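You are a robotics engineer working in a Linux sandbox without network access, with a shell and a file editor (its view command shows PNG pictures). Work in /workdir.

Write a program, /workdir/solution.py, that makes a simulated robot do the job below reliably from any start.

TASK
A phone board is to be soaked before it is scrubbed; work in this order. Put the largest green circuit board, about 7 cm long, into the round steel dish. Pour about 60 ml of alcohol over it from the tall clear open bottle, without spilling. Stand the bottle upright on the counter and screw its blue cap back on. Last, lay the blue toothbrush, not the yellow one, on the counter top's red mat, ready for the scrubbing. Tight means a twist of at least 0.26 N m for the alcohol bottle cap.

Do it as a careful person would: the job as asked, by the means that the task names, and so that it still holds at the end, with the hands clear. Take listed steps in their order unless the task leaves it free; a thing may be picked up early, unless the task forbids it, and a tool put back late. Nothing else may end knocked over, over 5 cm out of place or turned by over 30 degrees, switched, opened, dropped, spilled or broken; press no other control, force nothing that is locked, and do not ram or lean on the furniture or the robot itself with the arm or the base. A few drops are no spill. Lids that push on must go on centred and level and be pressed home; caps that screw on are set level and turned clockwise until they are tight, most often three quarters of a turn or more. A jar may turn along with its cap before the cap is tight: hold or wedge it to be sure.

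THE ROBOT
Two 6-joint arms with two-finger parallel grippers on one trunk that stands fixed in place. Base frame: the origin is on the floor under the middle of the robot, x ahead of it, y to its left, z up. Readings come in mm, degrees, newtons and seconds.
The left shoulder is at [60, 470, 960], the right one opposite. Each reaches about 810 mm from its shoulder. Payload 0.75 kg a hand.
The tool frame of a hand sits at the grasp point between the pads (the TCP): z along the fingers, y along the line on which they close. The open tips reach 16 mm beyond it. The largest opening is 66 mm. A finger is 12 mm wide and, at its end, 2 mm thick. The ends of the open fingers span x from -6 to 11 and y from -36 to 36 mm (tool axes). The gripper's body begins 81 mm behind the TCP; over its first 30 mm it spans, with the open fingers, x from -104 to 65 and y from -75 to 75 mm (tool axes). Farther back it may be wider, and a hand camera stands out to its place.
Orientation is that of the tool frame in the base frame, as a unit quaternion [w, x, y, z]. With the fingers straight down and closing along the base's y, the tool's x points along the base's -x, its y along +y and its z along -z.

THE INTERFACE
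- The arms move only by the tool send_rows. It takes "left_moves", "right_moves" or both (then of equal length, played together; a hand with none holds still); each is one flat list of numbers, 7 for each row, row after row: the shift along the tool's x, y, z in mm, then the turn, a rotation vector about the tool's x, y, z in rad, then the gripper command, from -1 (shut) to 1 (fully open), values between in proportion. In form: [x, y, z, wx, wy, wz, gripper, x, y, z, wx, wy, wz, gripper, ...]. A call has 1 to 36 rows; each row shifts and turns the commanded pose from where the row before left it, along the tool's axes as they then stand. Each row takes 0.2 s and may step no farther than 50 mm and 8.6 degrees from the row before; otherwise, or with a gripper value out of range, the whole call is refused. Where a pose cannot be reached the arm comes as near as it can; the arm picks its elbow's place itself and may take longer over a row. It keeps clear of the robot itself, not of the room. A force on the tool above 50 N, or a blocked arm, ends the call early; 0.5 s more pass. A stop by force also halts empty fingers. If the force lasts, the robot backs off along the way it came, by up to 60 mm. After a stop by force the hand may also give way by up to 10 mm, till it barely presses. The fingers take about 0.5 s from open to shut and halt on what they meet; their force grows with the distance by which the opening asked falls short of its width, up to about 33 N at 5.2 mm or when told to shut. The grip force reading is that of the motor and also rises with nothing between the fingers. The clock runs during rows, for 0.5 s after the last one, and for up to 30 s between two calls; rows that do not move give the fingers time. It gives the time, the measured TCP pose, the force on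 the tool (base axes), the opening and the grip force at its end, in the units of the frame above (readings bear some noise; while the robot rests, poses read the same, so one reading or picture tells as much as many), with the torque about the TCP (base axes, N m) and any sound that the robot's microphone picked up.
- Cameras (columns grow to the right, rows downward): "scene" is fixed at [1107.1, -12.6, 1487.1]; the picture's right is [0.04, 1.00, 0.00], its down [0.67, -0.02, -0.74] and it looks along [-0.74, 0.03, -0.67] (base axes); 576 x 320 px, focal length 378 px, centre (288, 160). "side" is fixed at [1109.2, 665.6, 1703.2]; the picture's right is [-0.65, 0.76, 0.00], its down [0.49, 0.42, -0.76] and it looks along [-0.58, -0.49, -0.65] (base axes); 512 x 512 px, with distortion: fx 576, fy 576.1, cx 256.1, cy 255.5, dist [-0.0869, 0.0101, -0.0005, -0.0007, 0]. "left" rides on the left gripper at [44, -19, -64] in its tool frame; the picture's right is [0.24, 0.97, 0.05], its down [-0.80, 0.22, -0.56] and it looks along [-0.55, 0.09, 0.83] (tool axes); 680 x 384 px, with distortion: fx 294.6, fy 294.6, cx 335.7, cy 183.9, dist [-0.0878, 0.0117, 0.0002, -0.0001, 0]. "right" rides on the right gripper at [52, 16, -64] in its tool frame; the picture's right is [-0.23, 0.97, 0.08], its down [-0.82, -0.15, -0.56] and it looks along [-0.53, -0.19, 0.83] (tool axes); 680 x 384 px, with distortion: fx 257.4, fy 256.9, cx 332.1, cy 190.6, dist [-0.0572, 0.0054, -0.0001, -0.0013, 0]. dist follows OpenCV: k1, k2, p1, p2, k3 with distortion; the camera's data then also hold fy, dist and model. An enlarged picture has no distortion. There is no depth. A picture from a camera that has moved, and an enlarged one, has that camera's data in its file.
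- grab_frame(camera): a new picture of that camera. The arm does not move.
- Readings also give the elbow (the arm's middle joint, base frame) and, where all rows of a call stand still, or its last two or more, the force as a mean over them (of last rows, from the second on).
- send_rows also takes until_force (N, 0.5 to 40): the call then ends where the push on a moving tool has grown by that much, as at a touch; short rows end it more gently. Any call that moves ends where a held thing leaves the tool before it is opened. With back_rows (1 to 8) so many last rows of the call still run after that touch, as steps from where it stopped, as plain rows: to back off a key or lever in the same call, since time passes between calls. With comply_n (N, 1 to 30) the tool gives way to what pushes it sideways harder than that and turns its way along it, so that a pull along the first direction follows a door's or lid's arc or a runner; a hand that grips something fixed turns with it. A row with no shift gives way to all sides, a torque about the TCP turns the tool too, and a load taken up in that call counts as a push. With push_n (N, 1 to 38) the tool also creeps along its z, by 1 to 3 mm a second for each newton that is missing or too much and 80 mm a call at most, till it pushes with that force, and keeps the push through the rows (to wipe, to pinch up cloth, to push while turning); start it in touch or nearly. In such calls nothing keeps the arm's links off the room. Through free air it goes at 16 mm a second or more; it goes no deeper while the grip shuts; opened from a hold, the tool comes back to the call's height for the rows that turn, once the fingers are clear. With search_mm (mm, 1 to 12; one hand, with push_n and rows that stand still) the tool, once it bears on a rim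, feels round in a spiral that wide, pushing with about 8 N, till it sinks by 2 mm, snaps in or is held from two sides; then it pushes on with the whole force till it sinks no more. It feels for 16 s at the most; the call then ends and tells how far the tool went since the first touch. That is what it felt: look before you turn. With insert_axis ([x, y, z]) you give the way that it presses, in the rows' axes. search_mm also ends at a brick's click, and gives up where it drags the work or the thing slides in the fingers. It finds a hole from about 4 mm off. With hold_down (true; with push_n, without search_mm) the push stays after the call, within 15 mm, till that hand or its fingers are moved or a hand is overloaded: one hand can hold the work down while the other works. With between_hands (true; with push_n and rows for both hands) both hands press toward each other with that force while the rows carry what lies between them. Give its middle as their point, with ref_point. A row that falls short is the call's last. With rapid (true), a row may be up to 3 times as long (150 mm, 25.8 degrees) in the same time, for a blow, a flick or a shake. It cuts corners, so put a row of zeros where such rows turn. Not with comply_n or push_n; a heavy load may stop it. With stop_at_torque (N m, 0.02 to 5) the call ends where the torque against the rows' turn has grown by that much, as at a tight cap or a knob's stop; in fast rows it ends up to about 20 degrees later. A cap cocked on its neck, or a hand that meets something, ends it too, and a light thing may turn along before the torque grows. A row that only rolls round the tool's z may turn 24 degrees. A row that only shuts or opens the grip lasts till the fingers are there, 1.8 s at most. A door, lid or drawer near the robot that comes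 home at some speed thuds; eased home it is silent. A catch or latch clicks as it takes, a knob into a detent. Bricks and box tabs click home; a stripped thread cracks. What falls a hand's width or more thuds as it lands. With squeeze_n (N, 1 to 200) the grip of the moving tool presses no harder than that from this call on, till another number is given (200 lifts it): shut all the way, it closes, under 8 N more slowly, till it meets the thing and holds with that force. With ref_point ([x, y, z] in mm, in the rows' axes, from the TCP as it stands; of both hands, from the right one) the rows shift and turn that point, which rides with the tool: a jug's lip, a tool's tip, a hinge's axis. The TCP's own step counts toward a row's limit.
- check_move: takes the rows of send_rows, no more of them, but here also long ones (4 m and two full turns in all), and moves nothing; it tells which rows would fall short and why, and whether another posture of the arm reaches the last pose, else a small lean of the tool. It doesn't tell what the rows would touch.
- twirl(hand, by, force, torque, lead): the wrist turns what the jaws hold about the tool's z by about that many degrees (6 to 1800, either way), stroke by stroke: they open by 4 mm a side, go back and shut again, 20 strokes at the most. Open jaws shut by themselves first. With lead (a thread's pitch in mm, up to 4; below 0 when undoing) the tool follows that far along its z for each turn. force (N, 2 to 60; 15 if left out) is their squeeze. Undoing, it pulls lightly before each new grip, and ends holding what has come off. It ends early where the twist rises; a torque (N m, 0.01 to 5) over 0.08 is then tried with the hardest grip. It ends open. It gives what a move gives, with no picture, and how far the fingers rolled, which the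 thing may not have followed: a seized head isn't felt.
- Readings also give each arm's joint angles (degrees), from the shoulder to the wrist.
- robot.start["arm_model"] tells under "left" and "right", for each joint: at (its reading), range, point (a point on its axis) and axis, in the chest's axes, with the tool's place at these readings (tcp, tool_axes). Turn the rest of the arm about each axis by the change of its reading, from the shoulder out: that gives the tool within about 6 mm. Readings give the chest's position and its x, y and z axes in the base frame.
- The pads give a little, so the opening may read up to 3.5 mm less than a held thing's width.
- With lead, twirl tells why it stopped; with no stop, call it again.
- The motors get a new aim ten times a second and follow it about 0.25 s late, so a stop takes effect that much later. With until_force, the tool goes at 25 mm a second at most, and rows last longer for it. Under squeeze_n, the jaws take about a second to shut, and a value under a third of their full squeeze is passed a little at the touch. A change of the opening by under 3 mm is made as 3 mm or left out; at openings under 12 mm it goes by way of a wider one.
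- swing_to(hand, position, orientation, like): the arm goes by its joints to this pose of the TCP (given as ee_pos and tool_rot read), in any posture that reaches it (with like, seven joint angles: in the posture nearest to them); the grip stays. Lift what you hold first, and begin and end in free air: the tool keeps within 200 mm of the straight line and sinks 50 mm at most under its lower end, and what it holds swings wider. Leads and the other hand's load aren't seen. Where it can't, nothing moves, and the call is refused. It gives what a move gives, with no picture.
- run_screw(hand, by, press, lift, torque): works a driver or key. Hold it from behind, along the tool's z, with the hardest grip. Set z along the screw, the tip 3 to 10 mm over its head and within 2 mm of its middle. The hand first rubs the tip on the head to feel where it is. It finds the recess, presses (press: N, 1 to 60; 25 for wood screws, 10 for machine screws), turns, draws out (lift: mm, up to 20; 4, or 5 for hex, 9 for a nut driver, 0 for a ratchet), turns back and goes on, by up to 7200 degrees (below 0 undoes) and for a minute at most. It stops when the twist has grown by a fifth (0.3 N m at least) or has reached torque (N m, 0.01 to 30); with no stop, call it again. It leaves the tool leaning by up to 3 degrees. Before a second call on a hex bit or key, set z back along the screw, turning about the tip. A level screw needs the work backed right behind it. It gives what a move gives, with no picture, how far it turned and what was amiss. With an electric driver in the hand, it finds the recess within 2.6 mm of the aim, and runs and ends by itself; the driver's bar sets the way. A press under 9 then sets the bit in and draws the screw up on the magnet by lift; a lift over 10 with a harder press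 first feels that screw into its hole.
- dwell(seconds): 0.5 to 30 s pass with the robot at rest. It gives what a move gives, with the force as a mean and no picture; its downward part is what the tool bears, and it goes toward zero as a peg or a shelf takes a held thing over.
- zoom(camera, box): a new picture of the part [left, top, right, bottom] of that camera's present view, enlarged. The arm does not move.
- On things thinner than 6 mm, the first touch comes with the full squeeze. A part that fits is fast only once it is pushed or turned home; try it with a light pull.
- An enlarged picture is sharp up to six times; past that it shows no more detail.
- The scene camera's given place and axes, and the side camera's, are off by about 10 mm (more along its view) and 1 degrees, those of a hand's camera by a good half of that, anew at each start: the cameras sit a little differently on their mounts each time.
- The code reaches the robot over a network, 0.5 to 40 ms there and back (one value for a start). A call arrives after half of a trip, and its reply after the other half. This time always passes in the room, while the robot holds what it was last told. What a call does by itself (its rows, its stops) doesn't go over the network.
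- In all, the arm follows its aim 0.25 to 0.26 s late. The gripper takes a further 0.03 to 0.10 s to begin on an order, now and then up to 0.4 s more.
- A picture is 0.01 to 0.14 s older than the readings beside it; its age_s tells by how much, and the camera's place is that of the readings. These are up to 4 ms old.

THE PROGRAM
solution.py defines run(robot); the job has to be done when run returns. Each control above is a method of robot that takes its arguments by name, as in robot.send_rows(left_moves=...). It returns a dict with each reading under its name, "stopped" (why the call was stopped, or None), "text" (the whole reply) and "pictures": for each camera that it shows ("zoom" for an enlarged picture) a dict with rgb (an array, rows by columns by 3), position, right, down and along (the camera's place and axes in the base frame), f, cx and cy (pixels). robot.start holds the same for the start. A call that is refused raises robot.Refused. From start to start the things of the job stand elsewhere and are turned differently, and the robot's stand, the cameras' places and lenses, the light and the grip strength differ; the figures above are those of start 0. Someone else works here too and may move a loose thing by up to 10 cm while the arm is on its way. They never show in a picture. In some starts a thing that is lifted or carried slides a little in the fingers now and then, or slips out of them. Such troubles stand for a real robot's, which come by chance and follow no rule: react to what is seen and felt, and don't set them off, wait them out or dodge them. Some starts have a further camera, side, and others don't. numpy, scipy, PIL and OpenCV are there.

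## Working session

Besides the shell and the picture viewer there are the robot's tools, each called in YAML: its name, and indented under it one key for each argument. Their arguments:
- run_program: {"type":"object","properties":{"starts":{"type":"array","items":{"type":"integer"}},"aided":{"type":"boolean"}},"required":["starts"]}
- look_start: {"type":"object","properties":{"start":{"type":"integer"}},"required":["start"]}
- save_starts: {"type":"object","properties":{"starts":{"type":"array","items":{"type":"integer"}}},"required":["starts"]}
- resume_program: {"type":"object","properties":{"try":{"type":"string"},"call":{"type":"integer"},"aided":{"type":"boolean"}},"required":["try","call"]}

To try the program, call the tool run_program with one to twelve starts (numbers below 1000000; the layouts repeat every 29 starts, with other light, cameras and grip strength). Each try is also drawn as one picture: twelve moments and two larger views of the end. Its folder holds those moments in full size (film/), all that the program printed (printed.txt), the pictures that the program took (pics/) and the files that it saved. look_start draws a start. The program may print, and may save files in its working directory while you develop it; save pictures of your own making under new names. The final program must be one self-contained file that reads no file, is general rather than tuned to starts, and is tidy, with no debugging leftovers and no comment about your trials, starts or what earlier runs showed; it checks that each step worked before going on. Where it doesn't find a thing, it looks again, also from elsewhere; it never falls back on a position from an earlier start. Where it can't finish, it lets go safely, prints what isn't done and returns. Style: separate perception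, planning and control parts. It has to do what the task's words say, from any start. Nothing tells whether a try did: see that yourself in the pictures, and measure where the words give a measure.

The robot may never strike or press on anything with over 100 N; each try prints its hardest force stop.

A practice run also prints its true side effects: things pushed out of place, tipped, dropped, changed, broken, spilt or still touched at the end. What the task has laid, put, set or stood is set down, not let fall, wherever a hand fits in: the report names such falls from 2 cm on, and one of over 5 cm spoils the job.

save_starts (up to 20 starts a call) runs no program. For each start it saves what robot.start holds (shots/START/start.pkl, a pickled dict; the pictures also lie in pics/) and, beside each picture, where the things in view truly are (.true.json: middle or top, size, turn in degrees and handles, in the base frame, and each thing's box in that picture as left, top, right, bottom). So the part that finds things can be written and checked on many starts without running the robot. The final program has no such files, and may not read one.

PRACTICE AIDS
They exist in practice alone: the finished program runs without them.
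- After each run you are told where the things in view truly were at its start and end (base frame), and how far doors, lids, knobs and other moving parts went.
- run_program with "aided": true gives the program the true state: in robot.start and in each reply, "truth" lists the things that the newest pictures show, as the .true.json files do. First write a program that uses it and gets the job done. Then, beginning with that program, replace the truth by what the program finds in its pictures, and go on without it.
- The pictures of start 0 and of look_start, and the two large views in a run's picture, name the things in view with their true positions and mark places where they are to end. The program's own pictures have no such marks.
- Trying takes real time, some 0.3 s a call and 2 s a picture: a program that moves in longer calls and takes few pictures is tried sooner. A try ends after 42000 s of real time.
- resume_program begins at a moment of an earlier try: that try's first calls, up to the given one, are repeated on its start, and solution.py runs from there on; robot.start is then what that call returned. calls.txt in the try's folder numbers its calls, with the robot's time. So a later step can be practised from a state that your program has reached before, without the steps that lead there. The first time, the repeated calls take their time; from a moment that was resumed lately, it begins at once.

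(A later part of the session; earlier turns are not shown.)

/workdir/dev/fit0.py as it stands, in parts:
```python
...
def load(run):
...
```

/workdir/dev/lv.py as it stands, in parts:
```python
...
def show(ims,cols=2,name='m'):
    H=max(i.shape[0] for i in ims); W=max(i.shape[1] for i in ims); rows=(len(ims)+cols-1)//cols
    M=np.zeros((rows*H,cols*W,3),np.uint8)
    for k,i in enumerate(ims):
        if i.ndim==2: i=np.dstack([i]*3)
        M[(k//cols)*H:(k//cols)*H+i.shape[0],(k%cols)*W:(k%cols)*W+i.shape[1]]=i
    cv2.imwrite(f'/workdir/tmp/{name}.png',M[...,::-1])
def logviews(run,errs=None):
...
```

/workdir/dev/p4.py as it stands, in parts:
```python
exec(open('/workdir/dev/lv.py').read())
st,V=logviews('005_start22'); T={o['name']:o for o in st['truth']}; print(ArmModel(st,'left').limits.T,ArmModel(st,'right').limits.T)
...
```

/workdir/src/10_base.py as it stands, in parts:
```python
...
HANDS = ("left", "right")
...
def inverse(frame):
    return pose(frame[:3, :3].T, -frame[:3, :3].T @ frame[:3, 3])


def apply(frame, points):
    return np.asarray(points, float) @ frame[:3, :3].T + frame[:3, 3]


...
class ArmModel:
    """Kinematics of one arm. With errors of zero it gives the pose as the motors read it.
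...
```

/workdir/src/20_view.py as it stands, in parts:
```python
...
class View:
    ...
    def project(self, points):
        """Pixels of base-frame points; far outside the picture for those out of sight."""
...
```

run_program:
  starts: [0,1,4,5,7,8,12,14,17,19,20,21]
  aided: true

```text
start 0: the program ran to its end; ended at 90 s after 52 calls; force stops 0; side effects: none; picture: runs/008_start0/film.png
truly, at the start (base frame, mm): donor board middle [444.0, 333.0, 784.0], turned -119.0 degrees; steel wash dish middle [511.0, -4.0, 803.0], turned 31.0 degrees; alcohol bottle middle [395.0, -82.0, 856.0], turned 21.0 degrees; repair counter top [699.0, 156.0, 782.0], turned 94.0 degrees; old toothbrush middle [413.0, -293.0, 789.0], turned -108.0 degrees; red heat mat top [659.0, -93.0, 784.0], turned 96.0 degrees; alcohol bottle cap middle [436.0, -152.0, 790.0], turned 58.0 degrees; dispenser dish middle [697.0, -317.0, 881.0], slid to -0.0 (shut 0.0, open 5.0)
truly, at the end (base frame, mm): donor board middle [444.0, 333.0, 784.0], turned -119.0 degrees; steel wash dish middle [511.0, -4.0, 803.0], turned 31.0 degrees; alcohol bottle middle [395.0, -82.0, 856.0], turned 21.0 degrees; repair counter top [699.0, 156.0, 782.0], turned 94.0 degrees; old toothbrush middle [413.0, -293.0, 789.0], turned -108.0 degrees; red heat mat top [659.0, -93.0, 784.0], turned 96.0 degrees; earpiece drawer middle [646.0, 592.0, 946.0], slid to -0.0 (shut 0.0, open 90.0); cell charger plug middle [638.0, 411.0, 815.0], turned 94.0 degrees; alcohol bottle cap middle [436.0, -152.0, 790.0], turned 58.0 degrees; UV lamp plug middle [633.0, 498.0, 815.0], turned 94.0 degrees; screen warmer plug middle [644.0, 322.0, 815.0], turned 94.0 degrees; motor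 drawer middle [646.0, 592.0, 897.0], slid to 0.0 (shut 0.0, open 90.0); dispenser dish middle [697.0, -317.0, 881.0], slid to -0.0 (shut 0.0, open 5.0); ringer drawer middle [640.0, 673.0, 946.0], slid to 0.0 (shut 0.0, open 90.0); shield drawer middle [646.0, 592.0, 848.0], slid to 0.0 (shut 0.0, open 90.0); hot-air station plug middle [696.0, -405.0, 815.0], turned 94.0 degrees
truly, parts that move: dispenser dish slides from 0 (shut) to 5 (open) mm: -0 at the start, -0 to -0 on the way, -0 at the end; earpiece drawer slides from 0 (shut) to 90 (open) mm: -0 at the start, -0 to -0 on the way, -0 at the end; motor drawer slides from 0 (shut) to 90 (open) mm: 0 at the start, 0 to 0 on the way, 0 at the end; ringer drawer slides from 0 (shut) to 90 (open) mm: 0 at the start, 0 to 0 on the way, 0 at the end; shield drawer slides from 0 (shut) to 90 (open) mm: 0 at the start, 0 to 0 on the way, 0 at the end; sim tray drawer slides from 0 (shut) to 90 (open) mm: 0 at the start, 0 to 0 on the way, 0 at the end
0.22 441

start 1: the program ran to its end; ended at 89 s after 52 calls; force stops 0; side effects: none; picture: runs/008_start1/film.png
truly, at the start (base frame, mm): donor board middle [438.0, 235.0, 785.0], turned 117.0 degrees; steel wash dish middle [388.0, 133.0, 804.0], turned 37.0 degrees; alcohol bottle middle [375.0, -55.0, 857.0], turned 100.0 degrees; repair counter top [637.0, 100.0, 783.0], turned 85.0 degrees; old toothbrush middle [435.0, -432.0, 790.0], turned -89.0 degrees; red heat mat top [553.0, -133.0, 785.0], turned 86.0 degrees; alcohol bottle cap middle [333.0, -186.0, 791.0], turned 134.0 degrees; black glue cap middle [556.0, 103.0, 795.0], turned -95.0 degrees; black glue tube middle [552.0, 60.0, 790.0], turned -95.0 degrees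; clear glue cap middle [590.0, 100.0, 795.0], turned -95.0 degrees; hex screwdriver middle [632.0, 73.0, 834.0], turned 85.0 degrees; clear glue tube middle [587.0, 57.0, 790.0], turned -95.0 degrees; tripoint screwdriver middle [633.0, 54.0, 834.0], turned 85.0 degrees; star screwdriver middle [631.0, 33.0, 834.0], turned 85.0 degrees; screen warmer plug middle [608.0, 272.0, 816.0], turned 85.0 degrees; cross screwdriver middle [626.0, 9.0, 834.0], turned 85.0 degrees
truly, at the end (base frame, mm): donor board middle [438.0, 235.0, 785.0], turned 117.0 degrees; steel wash dish middle [388.0, 133.0, 804.0], turned 37.0 degrees; alcohol bottle middle [375.0, -55.0, 857.0], turned 100.0 degrees; repair counter top [637.0, 100.0, 783.0], turned 85.0 degrees; old toothbrush middle [435.0, -432.0, 790.0], turned -89.0 degrees; red heat mat top [553.0, -133.0, 785.0], turned 86.0 degrees; dispenser dish middle [562.0, -358.0, 881.0], slid to -0.0 (shut 0.0, open 5.0); hot-air station plug middle [547.0, -454.0, 816.0], turned 85.0 degrees; alcohol dispenser middle [562.0, -358.0, 828.0], turned 112.0 degrees; sponge middle [500.0, -547.0, 799.0]; alcohol bottle cap middle [333.0, -186.0, 791.0], turned 134.0 degrees; cell charger plug middle [616.0, 361.0, 816.0], turned 85.0 degrees; UV lamp plug middle [624.0, 449.0, 816.0], turned 85.0 degrees; screen warmer plug middle [608.0, 272.0, 816.0], turned 85.0 degrees; flux tub lid middle [605.0, -294.0, 813.0], turned 97.0 degrees; flux tub middle [605.0, -294.0, 799.0], turned 97.0 degrees
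truly, parts that move: dispenser dish slides from 0 (shut) to 5 (open) mm: -0 at the start, -0 to -0 on the way, -0 at the end
0.23 266

start 4: the program ran to its end; ended at 91 s after 52 calls; force stops 0; side effects: none; picture: runs/008_start4/film.png
truly, at the start (base frame, mm): donor board middle [450.0, 180.0, 784.0], turned -161.0 degrees; steel wash dish middle [454.0, 6.0, 803.0], turned 53.0 degrees; alcohol bottle middle [373.0, -103.0, 856.0], turned -159.0 degrees; repair counter top [681.0, 102.0, 782.0], turned 85.0 degrees; old toothbrush middle [487.0, -399.0, 789.0], turned -115.0 degrees; red heat mat top [604.0, -133.0, 784.0], turned 86.0 degrees; alcohol bottle cap middle [389.0, -180.0, 790.0], turned 41.0 degrees; dispenser dish middle [609.0, -361.0, 881.0], slid to -0.0 (shut 0.0, open 5.0); alcohol dispenser middle [609.0, -361.0, 827.0], turned 126.0 degrees; flux tub lid middle [653.0, -293.0, 812.0], turned 85.0 degrees; flux tub middle [653.0, -293.0, 798.0], turned 85.0 degrees; toothbrush middle [665.0, -139.0, 791.0], turned 87.0 degrees; hot-air station plug middle [595.0, -453.0, 815.0], turned 85.0 degrees; cross screwdriver middle [670.0, 8.0, 838.0], turned 85.0 degrees; black glue tube middle [596.0, 62.0, 790.0], turned -95.0 degrees; star screwdriver middle [672.0, 33.0, 839.0], turned 85.0 degrees
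truly, at the end (base frame, mm): donor board middle [450.0, 180.0, 784.0], turned -161.0 degrees; steel wash dish middle [454.0, 6.0, 803.0], turned 53.0 degrees; alcohol bottle middle [373.0, -103.0, 856.0], turned -159.0 degrees; repair counter top [681.0, 102.0, 782.0], turned 85.0 degrees; old toothbrush middle [487.0, -399.0, 789.0], turned -115.0 degrees; red heat mat top [604.0, -133.0, 784.0], turned 86.0 degrees; dispenser dish middle [609.0, -361.0, 881.0], slid to -0.0 (shut 0.0, open 5.0); hot-air station plug middle [595.0, -453.0, 815.0], turned 85.0 degrees; alcohol bottle cap middle [389.0, -180.0, 790.0], turned 41.0 degrees; sponge middle [525.0, -554.0, 799.0]; alcohol dispenser middle [609.0, -361.0, 827.0], turned 126.0 degrees; cell charger plug middle [658.0, 363.0, 815.0], turned 85.0 degrees; UV lamp plug middle [665.0, 451.0, 815.0], turned 85.0 degrees; screen warmer plug middle [650.0, 274.0, 815.0], turned 85.0 degrees; flux tub lid middle [653.0, -293.0, 812.0], turned 85.0 degrees; flux tub middle [653.0, -293.0, 798.0], turned 85.0 degrees
truly, parts that move: dispenser dish slides from 0 (shut) to 5 (open) mm: -0 at the start, -0 to -0 on the way, -0 at the end
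0.23 288

start 5: the program ran to its end; ended at 91 s after 52 calls; force stops 0; side effects: none; picture: runs/008_start5/film.png
truly, at the start (base frame, mm): donor board middle [453.0, 247.0, 775.0], turned 62.0 degrees; steel wash dish middle [458.0, -1.0, 794.0], turned -87.0 degrees; alcohol bottle middle [445.0, -112.0, 847.0], turned 131.0 degrees; repair counter top [706.0, 27.0, 773.0], turned 86.0 degrees; old toothbrush middle [562.0, -422.0, 780.0], turned -87.0 degrees; red heat mat top [638.0, -212.0, 775.0], turned 86.0 degrees; alcohol bottle cap middle [419.0, -258.0, 781.0], turned 118.0 degrees; black glue cap middle [625.0, 25.0, 785.0], turned -94.0 degrees
truly, at the end (base frame, mm): donor board middle [453.0, 247.0, 775.0], turned 62.0 degrees; steel wash dish middle [458.0, -1.0, 794.0], turned -87.0 degrees; alcohol bottle middle [445.0, -112.0, 847.0], turned 131.0 degrees; repair counter top [706.0, 27.0, 773.0], turned 86.0 degrees; old toothbrush middle [562.0, -422.0, 780.0], turned -87.0 degrees; red heat mat top [638.0, -212.0, 775.0], turned 86.0 degrees; alcohol bottle cap middle [419.0, -258.0, 781.0], turned 118.0 degrees; dispenser dish middle [645.0, -447.0, 872.0], slid to -0.0 (shut 0.0, open 5.0); earpiece drawer middle [710.0, 466.0, 937.0], slid to 0.0 (shut 0.0, open 90.0); alcohol dispenser middle [645.0, -447.0, 818.0], turned 43.0 degrees; hot-air station plug middle [630.0, -530.0, 806.0], turned 86.0 degrees; motor drawer middle [710.0, 466.0, 888.0], slid to 0.0 (shut 0.0, open 90.0); ringer drawer middle [716.0, 547.0, 937.0], slid to 0.0 (shut 0.0, open 90.0); UV lamp plug middle [685.0, 375.0, 806.0], turned 86.0 degrees; flux tub lid middle [684.0, -371.0, 803.0], turned 89.0 degrees; cell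 charger plug middle [679.0, 287.0, 806.0], turned 86.0 degrees
truly, parts that move: earpiece drawer slides from 0 (shut) to 90 (open) mm: 0 at the start, 0 to 0 on the way, 0 at the end; motor drawer slides from 0 (shut) to 90 (open) mm: 0 at the start, 0 to 0 on the way, 0 at the end; ringer drawer slides from 0 (shut) to 90 (open) mm: 0 at the start, 0 to 0 on the way, 0 at the end; usb drawer slides from 0 (shut) to 90 (open) mm: 0 at the start, 0 to 0 on the way, 0 at the end; shield drawer slides from 0 (shut) to 90 (open) mm: 0 at the start, 0 to 0 on the way, 0 at the end; dispenser dish slides from 0 (shut) to 5 (open) mm: -0 at the start, -0 to -0 on the way, -0 at the end; sim tray drawer slides from 0 (shut) to 90 (open) mm: 0 at the start, 0 to 0 on the way, 0 at the end; memory drawer slides from 0 (shut) to 90 (open) mm: 0 at the start, 0 to 0 on the way, 0 at the end
0.21 252

start 7: the program ran to its end; ended at 89 s after 52 calls; force stops 0; side effects: none; picture: runs/008_start7/film.png
truly, at the start (base frame, mm): donor board middle [342.0, 322.0, 780.0], turned -36.0 degrees; steel wash dish middle [437.0, 199.0, 800.0], turned 137.0 degrees; alcohol bottle middle [405.0, -7.0, 852.0], turned 142.0 degrees; repair counter top [611.0, 165.0, 779.0], turned 94.0 degrees; old toothbrush middle [427.0, -358.0, 786.0], turned -56.0 degrees; red heat mat top [552.0, -79.0, 780.0], turned 93.0 degrees; black glue cap middle [530.0, 156.0, 791.0], turned -86.0 degrees; screen warmer plug middle [555.0, 331.0, 811.0], turned 94.0 degrees; black glue tube middle [533.0, 113.0, 786.0], turned -86.0 degrees; alcohol bottle cap middle [362.0, -162.0, 786.0], turned 151.0 degrees; clear glue cap middle [565.0, 159.0, 791.0], turned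 -86.0 degrees; hex screwdriver middle [612.0, 142.0, 833.0], turned 94.0 degrees; tripoint screwdriver middle [614.0, 119.0, 833.0], turned 94.0 degrees; clear glue tube middle [567.0, 115.0, 786.0], turned -86.0 degrees; star screwdriver middle [615.0, 95.0, 833.0], turned 94.0 degrees; cross screwdriver middle [614.0, 72.0, 833.0], turned 94.0 degrees
truly, at the end (base frame, mm): donor board middle [342.0, 322.0, 780.0], turned -36.0 degrees; steel wash dish middle [437.0, 199.0, 800.0], turned 137.0 degrees; alcohol bottle middle [405.0, -7.0, 852.0], turned 142.0 degrees; repair counter top [611.0, 165.0, 779.0], turned 94.0 degrees; old toothbrush middle [427.0, -358.0, 786.0], turned -56.0 degrees; red heat mat top [552.0, -79.0, 780.0], turned 93.0 degrees; cell charger plug middle [549.0, 419.0, 811.0], turned 94.0 degrees; screen warmer plug middle [555.0, 331.0, 811.0], turned 94.0 degrees; UV lamp plug middle [543.0, 507.0, 811.0], turned 94.0 degrees; dispenser dish middle [610.0, -302.0, 877.0], slid to -0.0 (shut 0.0, open 5.0); hot-air station plug middle [609.0, -397.0, 811.0], turned 94.0 degrees; sponge middle [547.0, -509.0, 795.0]; alcohol bottle cap middle [362.0, -162.0, 786.0], turned 151.0 degrees; alcohol dispenser middle [610.0, -302.0, 823.0], turned 127.0 degrees; cell charger cord middle [623.0, 436.0, 799.0]; black glue cap middle [530.0, 156.0, 791.0], turned -86.0 degrees
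truly, parts that move: dispenser dish slides from 0 (shut) to 5 (open) mm: -0 at the start, -0 to -0 on the way, -0 at the end
0.23 363

start 8: the program ran to its end; ended at 90 s after 52 calls; force stops 0; side effects: none; picture: runs/008_start8/film.png
truly, at the start (base frame, mm): donor board middle [410.0, 356.0, 779.0], turned -93.0 degrees; steel wash dish middle [403.0, 128.0, 798.0], turned 18.0 degrees; alcohol bottle middle [496.0, -17.0, 851.0], turned 29.0 degrees; repair counter top [702.0, 158.0, 777.0], turned 92.0 degrees; old toothbrush middle [509.0, -216.0, 784.0], turned 80.0 degrees; red heat mat top [645.0, -88.0, 779.0], turned 96.0 degrees; alcohol bottle cap middle [439.0, -161.0, 785.0], turned 32.0 degrees; dispenser dish middle [689.0, -321.0, 875.0], slid to -0.0 (shut 0.0, open 5.0); black glue tube middle [622.0, 108.0, 784.0], turned -88.0 degrees; black glue cap middle [621.0, 153.0, 790.0], turned -88.0 degrees; toothbrush middle [706.0, -83.0, 786.0], turned 97.0 degrees
truly, at the end (base frame, mm): donor board middle [410.0, 356.0, 779.0], turned -93.0 degrees; steel wash dish middle [403.0, 128.0, 798.0], turned 18.0 degrees; alcohol bottle middle [496.0, -17.0, 851.0], turned 29.0 degrees; repair counter top [702.0, 158.0, 777.0], turned 92.0 degrees; old toothbrush middle [509.0, -216.0, 784.0], turned 80.0 degrees; red heat mat top [645.0, -88.0, 779.0], turned 96.0 degrees; alcohol bottle cap middle [439.0, -161.0, 785.0], turned 32.0 degrees; cell charger plug middle [650.0, 414.0, 810.0], turned 92.0 degrees; screen warmer plug middle [652.0, 325.0, 810.0], turned 92.0 degrees; UV lamp plug middle [647.0, 502.0, 810.0], turned 92.0 degrees; dispenser dish middle [689.0, -321.0, 875.0], slid to -0.0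 (shut 0.0, open 5.0); hot-air station plug middle [679.0, -403.0, 810.0], turned 92.0 degrees; sponge middle [645.0, -508.0, 793.0]
truly, parts that move: dispenser dish slides from 0 (shut) to 5 (open) mm: -0 at the start, -0 to -0 on the way, -0 at the end
0.24 227

start 12: the program ran to its end; ended at 90 s after 52 calls; force stops 0; side effects: none; picture: runs/008_start12/film.png
truly, at the start (base frame, mm): donor board middle [323.0, 161.0, 790.0], turned 72.0 degrees; steel wash dish middle [384.0, 3.0, 809.0], turned -156.0 degrees; alcohol bottle middle [511.0, -104.0, 862.0], turned -121.0 degrees; repair counter top [664.0, 149.0, 788.0], turned 95.0 degrees; old toothbrush middle [561.0, -348.0, 795.0], turned -69.0 degrees; red heat mat top [624.0, -100.0, 790.0], turned 100.0 degrees; alcohol bottle cap middle [416.0, -175.0, 796.0], turned 45.0 degrees; dispenser dish middle [685.0, -327.0, 886.0], slid to -0.0 (shut 0.0, open 5.0); alcohol dispenser middle [685.0, -327.0, 833.0], turned 116.0 degrees; black glue cap middle [583.0, 135.0, 799.0], turned -85.0 degrees; black glue tube middle [586.0, 95.0, 794.0], turned -85.0 degrees; hot-air station plug middle [670.0, -413.0, 821.0], turned 95.0 degrees; flux tub lid middle [702.0, -245.0, 818.0], turned 95.0 degrees
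truly, at the end (base frame, mm): donor board middle [323.0, 161.0, 790.0], turned 72.0 degrees; steel wash dish middle [384.0, 3.0, 809.0], turned -156.0 degrees; alcohol bottle middle [511.0, -104.0, 862.0], turned -121.0 degrees; repair counter top [664.0, 149.0, 788.0], turned 95.0 degrees; old toothbrush middle [561.0, -348.0, 795.0], turned -69.0 degrees; red heat mat top [624.0, -100.0, 790.0], turned 100.0 degrees; cell charger plug middle [598.0, 402.0, 821.0], turned 95.0 degrees; UV lamp plug middle [591.0, 490.0, 821.0], turned 95.0 degrees; alcohol bottle cap middle [416.0, -175.0, 796.0], turned 45.0 degrees; screen warmer plug middle [605.0, 314.0, 821.0], turned 95.0 degrees; dispenser dish middle [685.0, -327.0, 886.0], slid to -0.0 (shut 0.0, open 5.0); hot-air station plug middle [670.0, -413.0, 821.0], turned 95.0 degrees; cell charger cord middle [672.0, 420.0, 808.0]; alcohol dispenser middle [685.0, -327.0, 833.0], turned 116.0 degrees; sponge middle [656.0, -522.0, 804.0]
truly, parts that move: dispenser dish slides from 0 (shut) to 5 (open) mm: -0 at the start, -0 to -0 on the way, -0 at the end
0.23 295

start 14: the program ran to its end; ended at 90 s after 52 calls; force stops 0; side effects: none; picture: runs/008_start14/film.png
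truly, at the start (base frame, mm): donor board middle [366.0, 77.0, 789.0], turned 97.0 degrees; steel wash dish middle [451.0, 150.0, 809.0], turned -109.0 degrees; alcohol bottle middle [488.0, -63.0, 862.0], turned 82.0 degrees; repair counter top [634.0, 113.0, 788.0], turned 92.0 degrees; old toothbrush middle [461.0, -316.0, 795.0], turned -2.0 degrees; red heat mat top [588.0, -131.0, 789.0], turned 92.0 degrees; alcohol bottle cap middle [357.0, -181.0, 796.0], turned 150.0 degrees; dispenser dish middle [624.0, -369.0, 886.0], slid to -0.0 (shut 0.0, open 5.0); flux tub lid middle [647.0, -282.0, 818.0], turned 109.0 degrees; alcohol dispenser middle [624.0, -369.0, 833.0], turned 127.0 degrees; flux tub middle [647.0, -282.0, 804.0], turned 109.0 degrees; toothbrush middle [649.0, -131.0, 797.0], turned 93.0 degrees; cross screwdriver middle [633.0, 23.0, 838.0], turned 92.0 degrees; hot-air station plug middle [609.0, -448.0, 820.0], turned 92.0 degrees; black glue tube middle [554.0, 64.0, 794.0], turned -88.0 degrees; black glue cap middle [552.0, 104.0, 799.0], turned -88.0 degrees
truly, at the end (base frame, mm): donor board middle [366.0, 77.0, 789.0], turned 97.0 degrees; steel wash dish middle [451.0, 150.0, 809.0], turned -109.0 degrees; alcohol bottle middle [488.0, -63.0, 862.0], turned 82.0 degrees; repair counter top [634.0, 113.0, 788.0], turned 92.0 degrees; old toothbrush middle [461.0, -316.0, 795.0], turned -2.0 degrees; red heat mat top [588.0, -131.0, 789.0], turned 92.0 degrees; dispenser dish middle [624.0, -369.0, 886.0], slid to -0.0 (shut 0.0, open 5.0); cell charger plug middle [582.0, 370.0, 820.0], turned 92.0 degrees; UV lamp plug middle [580.0, 458.0, 820.0], turned 92.0 degrees; alcohol bottle cap middle [357.0, -181.0, 796.0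], turned 150.0 degrees; screen warmer plug middle [585.0, 281.0, 820.0], turned 92.0 degrees; hot-air station plug middle [609.0, -448.0, 820.0], turned 92.0 degrees; sponge middle [548.0, -525.0, 804.0]; shield drawer middle [596.0, 551.0, 853.0], slid to 0.0 (shut 0.0, open 90.0); alcohol dispenser middle [624.0, -369.0, 833.0], turned 127.0 degrees; sim tray drawer middle [596.0, 551.0, 804.0], slid to 0.0 (shut 0.0, open 90.0)
truly, parts that move: dispenser dish slides from 0 (shut) to 5 (open) mm: -0 at the start, -0 to -0 on the way, -0 at the end; shield drawer slides from 0 (shut) to 90 (open) mm: 0 at the start, 0 to 0 on the way, 0 at the end; sim tray drawer slides from 0 (shut) to 90 (open) mm: 0 at the start, 0 to 0 on the way, 0 at the end
0.21 321

start 17: the program ran to its end; ended at 90 s after 52 calls; force stops 0; side effects: none; picture: runs/008_start17/film.png
truly, at the start (base frame, mm): donor board middle [425.0, 243.0, 790.0], turned -52.0 degrees; steel wash dish middle [452.0, 136.0, 809.0], turned 118.0 degrees; alcohol bottle middle [489.0, -182.0, 862.0], turned 95.0 degrees; repair counter top [684.0, 68.0, 788.0], turned 86.0 degrees; old toothbrush middle [484.0, -361.0, 795.0], turned 172.0 degrees; red heat mat top [604.0, -170.0, 790.0], turned 85.0 degrees; alcohol bottle cap middle [376.0, -218.0, 796.0], turned 35.0 degrees; black glue cap middle [602.0, 67.0, 799.0], turned -94.0 degrees; black glue tube middle [599.0, 28.0, 794.0], turned -94.0 degrees; clear glue cap middle [637.0, 65.0, 799.0], turned -94.0 degrees; clear glue tube middle [634.0, 25.0, 794.0], turned -94.0 degrees; hex screwdriver middle [679.0, 43.0, 842.0], turned 86.0 degrees; tripoint screwdriver middle [681.0, 23.0, 842.0], turned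 86.0 degrees; star screwdriver middle [679.0, 1.0, 842.0], turned 86.0 degrees; cross screwdriver middle [674.0, -24.0, 842.0], turned 86.0 degrees; screen warmer plug middle [652.0, 240.0, 821.0], turned 86.0 degrees
truly, at the end (base frame, mm): donor board middle [425.0, 243.0, 790.0], turned -52.0 degrees; steel wash dish middle [452.0, 136.0, 809.0], turned 118.0 degrees; alcohol bottle middle [489.0, -182.0, 862.0], turned 95.0 degrees; repair counter top [684.0, 68.0, 788.0], turned 86.0 degrees; old toothbrush middle [484.0, -361.0, 795.0], turned 172.0 degrees; red heat mat top [604.0, -170.0, 790.0], turned 85.0 degrees; alcohol bottle cap middle [376.0, -218.0, 796.0], turned 35.0 degrees; dispenser dish middle [627.0, -401.0, 886.0], slid to -0.0 (shut 0.0, open 5.0); hot-air station plug middle [603.0, -487.0, 821.0], turned 86.0 degrees; alcohol dispenser middle [627.0, -401.0, 833.0], turned 93.0 degrees; UV lamp plug middle [666.0, 417.0, 821.0], turned 86.0 degrees; cell charger plug middle [659.0, 329.0, 821.0], turned 86.0 degrees; sponge middle [572.0, -593.0, 804.0]; flux tub lid middle [660.0, -327.0, 818.0], turned 86.0 degrees; screen warmer plug middle [652.0, 240.0, 821.0], turned 86.0 degrees; flux tub middle [660.0, -327.0, 804.0], turned 86.0 degrees
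truly, parts that move: dispenser dish slides from 0 (shut) to 5 (open) mm: -0 at the start, -0 to -0 on the way, -0 at the end
0.23 280

start 19: the program ran to its end; ended at 89 s after 52 calls; force stops 0; side effects: none; picture: runs/008_start19/film.png
truly, at the start (base frame, mm): donor board middle [374.0, 221.0, 781.0], turned -13.0 degrees; steel wash dish middle [457.0, 26.0, 800.0], turned -141.0 degrees; alcohol bottle middle [477.0, -84.0, 853.0], turned 176.0 degrees; repair counter top [634.0, 129.0, 779.0], turned 89.0 degrees; old toothbrush middle [354.0, -338.0, 786.0], turned -129.0 degrees; red heat mat top [580.0, -113.0, 781.0], turned 89.0 degrees; black glue tube middle [552.0, 83.0, 786.0], turned -91.0 degrees; black glue cap middle [553.0, 128.0, 792.0], turned -91.0 degrees; alcohol bottle cap middle [355.0, -176.0, 787.0], turned 126.0 degrees; star screwdriver middle [631.0, 61.0, 831.0], turned 89.0 degrees; tripoint screwdriver middle [631.0, 83.0, 831.0], turned 89.0 degrees; clear glue tube middle [587.0, 82.0, 786.0], turned -91.0 degrees; hex screwdriver middle [631.0, 102.0, 831.0], turned 89.0 degrees; cross screwdriver middle [631.0, 37.0, 831.0], turned 89.0 degrees; clear glue cap middle [588.0, 127.0, 792.0], turned -91.0 degrees; screwdriver block middle [632.0, 71.0, 799.0], turned 89.0 degrees
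truly, at the end (base frame, mm): donor board middle [374.0, 221.0, 781.0], turned -13.0 degrees; steel wash dish middle [457.0, 26.0, 800.0], turned -141.0 degrees; alcohol bottle middle [477.0, -84.0, 853.0], turned 176.0 degrees; repair counter top [634.0, 129.0, 779.0], turned 89.0 degrees; old toothbrush middle [354.0, -338.0, 786.0], turned -129.0 degrees; red heat mat top [580.0, -113.0, 781.0], turned 89.0 degrees; dispenser dish middle [607.0, -353.0, 878.0], slid to -0.0 (shut 0.0, open 5.0); cell charger plug middle [592.0, 388.0, 812.0], turned 89.0 degrees; hot-air station plug middle [590.0, -431.0, 812.0], turned 89.0 degrees; sponge middle [530.0, -519.0, 795.0]; UV lamp plug middle [593.0, 476.0, 812.0], turned 89.0 degrees; alcohol bottle cap middle [355.0, -176.0, 787.0], turned 126.0 degrees; screen warmer plug middle [591.0, 299.0, 812.0], turned 89.0 degrees; alcohol dispenser middle [607.0, -353.0, 824.0], turned 78.0 degrees; flux tub lid middle [629.0, -266.0, 809.0], turned 110.0 degrees; cell charger cord middle [667.0, 399.0, 800.0]
truly, parts that move: dispenser dish slides from 0 (shut) to 5 (open) mm: -0 at the start, -0 to -0 on the way, -0 at the end
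0.21 236

start 20: the program ran to its end; ended at 90 s after 52 calls; force stops 0; side effects: none; picture: runs/008_start20/film.png
truly, at the start (base frame, mm): donor board middle [288.0, 423.0, 783.0], turned -93.0 degrees; steel wash dish middle [405.0, 216.0, 803.0], turned 39.0 degrees; alcohol bottle middle [366.0, 4.0, 856.0], turned 177.0 degrees; repair counter top [623.0, 229.0, 782.0], turned 96.0 degrees; old toothbrush middle [445.0, -275.0, 789.0], turned -165.0 degrees; red heat mat top [588.0, -11.0, 784.0], turned 94.0 degrees; alcohol bottle cap middle [367.0, -91.0, 790.0], turned 53.0 degrees; black glue cap middle [542.0, 216.0, 794.0], turned -84.0 degrees; black glue tube middle [547.0, 174.0, 788.0], turned -84.0 degrees; dispenser dish middle [649.0, -252.0, 880.0], slid to -0.0 (shut 0.0, open 5.0); clear glue cap middle [577.0, 219.0, 794.0], turned -84.0 degrees; clear glue tube middle [581.0, 177.0, 788.0], turned -84.0 degrees; hex screwdriver middle [623.0, 200.0, 831.0], turned 96.0 degrees; tripoint screwdriver middle [627.0, 182.0, 831.0], turned 96.0 degrees; star screwdriver middle [630.0, 160.0, 831.0], turned 96.0 degrees; cross screwdriver middle [629.0, 139.0, 831.0], turned 96.0 degrees
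truly, at the end (base frame, mm): donor board middle [288.0, 423.0, 783.0], turned -93.0 degrees; steel wash dish middle [405.0, 216.0, 803.0], turned 39.0 degrees; alcohol bottle middle [366.0, 4.0, 856.0], turned 177.0 degrees; repair counter top [623.0, 229.0, 782.0], turned 96.0 degrees; old toothbrush middle [445.0, -275.0, 789.0], turned -165.0 degrees; red heat mat top [588.0, -11.0, 784.0], turned 94.0 degrees; screen warmer plug middle [562.0, 392.0, 815.0], turned 96.0 degrees; cell charger plug middle [553.0, 481.0, 815.0], turned 96.0 degrees; UV lamp plug middle [544.0, 569.0, 815.0], turned 96.0 degrees; sponge middle [583.0, -440.0, 798.0]; dispenser dish middle [649.0, -252.0, 880.0], slid to -0.0 (shut 0.0, open 5.0); hot-air station plug middle [640.0, -332.0, 815.0], turned 96.0 degrees; black glue cap middle [542.0, 216.0, 794.0], turned -84.0 degrees; cell charger cord middle [626.0, 501.0, 802.0]; clear glue cap middle [577.0, 219.0, 794.0], turned -84.0 degrees; hex screwdriver middle [623.0, 200.0, 831.0], turned 96.0 degrees
truly, parts that move: dispenser dish slides from 0 (shut) to 5 (open) mm: -0 at the start, -0 to -0 on the way, -0 at the end; sprung contact pins slides from 0 (shut) to 3 (open) mm: -0 at the start, -0 to -0 on the way, -0 at the end
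0.22 387

start 21: the program ran to its end; ended at 89 s after 52 calls; force stops 0; side effects: none; picture: runs/008_start21/film.png
truly, at the start (base frame, mm): donor board middle [410.0, 194.0, 776.0], turned 96.0 degrees; steel wash dish middle [454.0, 71.0, 796.0], turned 65.0 degrees; alcohol bottle middle [317.0, -79.0, 848.0], turned 29.0 degrees; repair counter top [623.0, 127.0, 775.0], turned 90.0 degrees; old toothbrush middle [400.0, -235.0, 782.0], turned -93.0 degrees; red heat mat top [573.0, -116.0, 776.0], turned 90.0 degrees; alcohol bottle cap middle [347.0, -180.0, 782.0], turned 83.0 degrees; dispenser dish middle [593.0, -347.0, 873.0], slid to -0.0 (shut 0.0, open 5.0); alcohol dispenser middle [593.0, -347.0, 819.0], turned 120.0 degrees; flux tub lid middle [627.0, -269.0, 804.0], turned 75.0 degrees; flux tub middle [627.0, -269.0, 790.0], turned 75.0 degrees; toothbrush middle [634.0, -117.0, 784.0], turned 91.0 degrees; hot-air station plug middle [588.0, -433.0, 807.0], turned 90.0 degrees; cross screwdriver middle [621.0, 34.0, 831.0], turned 90.0 degrees; black glue cap middle [542.0, 124.0, 787.0], turned -90.0 degrees; black glue tube middle [542.0, 79.0, 782.0], turned -90.0 degrees
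truly, at the end (base frame, mm): donor board middle [410.0, 194.0, 776.0], turned 96.0 degrees; steel wash dish middle [454.0, 71.0, 796.0], turned 65.0 degrees; alcohol bottle middle [317.0, -79.0, 848.0], turned 29.0 degrees; repair counter top [623.0, 127.0, 775.0], turned 90.0 degrees; old toothbrush middle [400.0, -235.0, 782.0], turned -93.0 degrees; red heat mat top [573.0, -116.0, 776.0], turned 90.0 degrees; dispenser dish middle [593.0, -347.0, 873.0], slid to -0.0 (shut 0.0, open 5.0); cell charger plug middle [577.0, 385.0, 807.0], turned 90.0 degrees; hot-air station plug middle [588.0, -433.0, 807.0], turned 90.0 degrees; UV lamp plug middle [576.0, 473.0, 807.0], turned 90.0 degrees; sponge middle [512.0, -537.0, 791.0]; screen warmer plug middle [577.0, 296.0, 807.0], turned 90.0 degrees; alcohol dispenser middle [593.0, -347.0, 819.0], turned 120.0 degrees; alcohol bottle cap middle [347.0, -180.0, 782.0], turned 83.0 degrees; flux tub lid middle [627.0, -269.0, 804.0], turned 75.0 degrees; cell charger cord middle [652.0, 397.0, 795.0]
truly, parts that move: dispenser dish slides from 0 (shut) to 5 (open) mm: -0 at the start, -0 to -0 on the way, -0 at the end
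0.22 266
```

```bash
cd /workdir && python - <<'E'
import numpy as np,glob
np.set_printoptions(precision=2,suppress=True,linewidth=190)
L=np.vstack([np.load(f) for f in glob.glob('runs/008*/lead.npy')]); print(np.c_[L.mean(0),L.std(0)])
E
cat > dev/p6.py <<'E'
exec(open('/workdir/dev/lv.py').read())
def finger_corners(gap):
    return [np.array([[x,s*(gap/2+t),z] for z,x0,x1,th in ((16,-2,9,2),(-35,-24,30,28),(-45,-24,30,30)) for x in (x0,x1) for t in (0,th)]) for s in (1,-1)]
ims=[]
for r in sys.argv[1:]:
    st,V=logviews('008_start'+r); T={o['name']:o for o in st['truth']}; z=T['repair counter']['top'][2]
    x,y=np.meshgrid(np.arange(740,230,-1.5),np.arange(560,-600,-1.5),indexing='ij'); P=np.stack([x,y,0*x+z+2],-1); O=[]
    for v in V:
        m=np.ones(v.rgb.shape[:2],np.uint8); tool=v.frame@inverse(ArmModel(st,v.hand,np.load(f'runs/008_start{r}/err.npy')[HANDS.index(v.hand)]).mount)
        for c in finger_corners(66):
            c=(c[:,None,None]+(c[None,:,None]-c[:,None,None])*np.linspace(0,1,9)[:,None]).reshape(-1,3)
            px=v.project(apply(tool,c)); cv2.fillConvexPoly(m,cv2.convexHull(px[px[:,0]>-5e3].astype(np.int32)),0)
        f=v.rgb.astype(np.float32); f[cv2.erode(m,np.ones((9,9)))==0]=np.nan
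        px=v.project(P).astype(np.float32); o=cv2.remap(f,px[...,0],px[...,1],cv2.INTER_LINEAR,borderValue=[np.nan]*3)
        w=np.nanpercentile(o[150:270].reshape(-1,3),65,axis=0); O.append(o/w)
    ims.append(np.nan_to_num(np.clip(np.nanmedian(O,0)*190,0,255)).astype(np.uint8))
show(ims,2)
E
python -W ignore dev/p6.py 0 5 8 14 19 20
```

```text
[[ 0.    0.15  0.    0.    0.04  0.  ]
 [-0.19  0.32  0.13  0.02  0.06  0.02]
 [-0.1   0.13  0.08  0.02  0.06  0.02]
 [-0.38  0.14  0.15  0.27  0.07  0.16]
 [-0.23  0.19  0.22  0.37  0.11  0.14]
 [ 0.    0.2   0.    0.    0.08  0.  ]]
```

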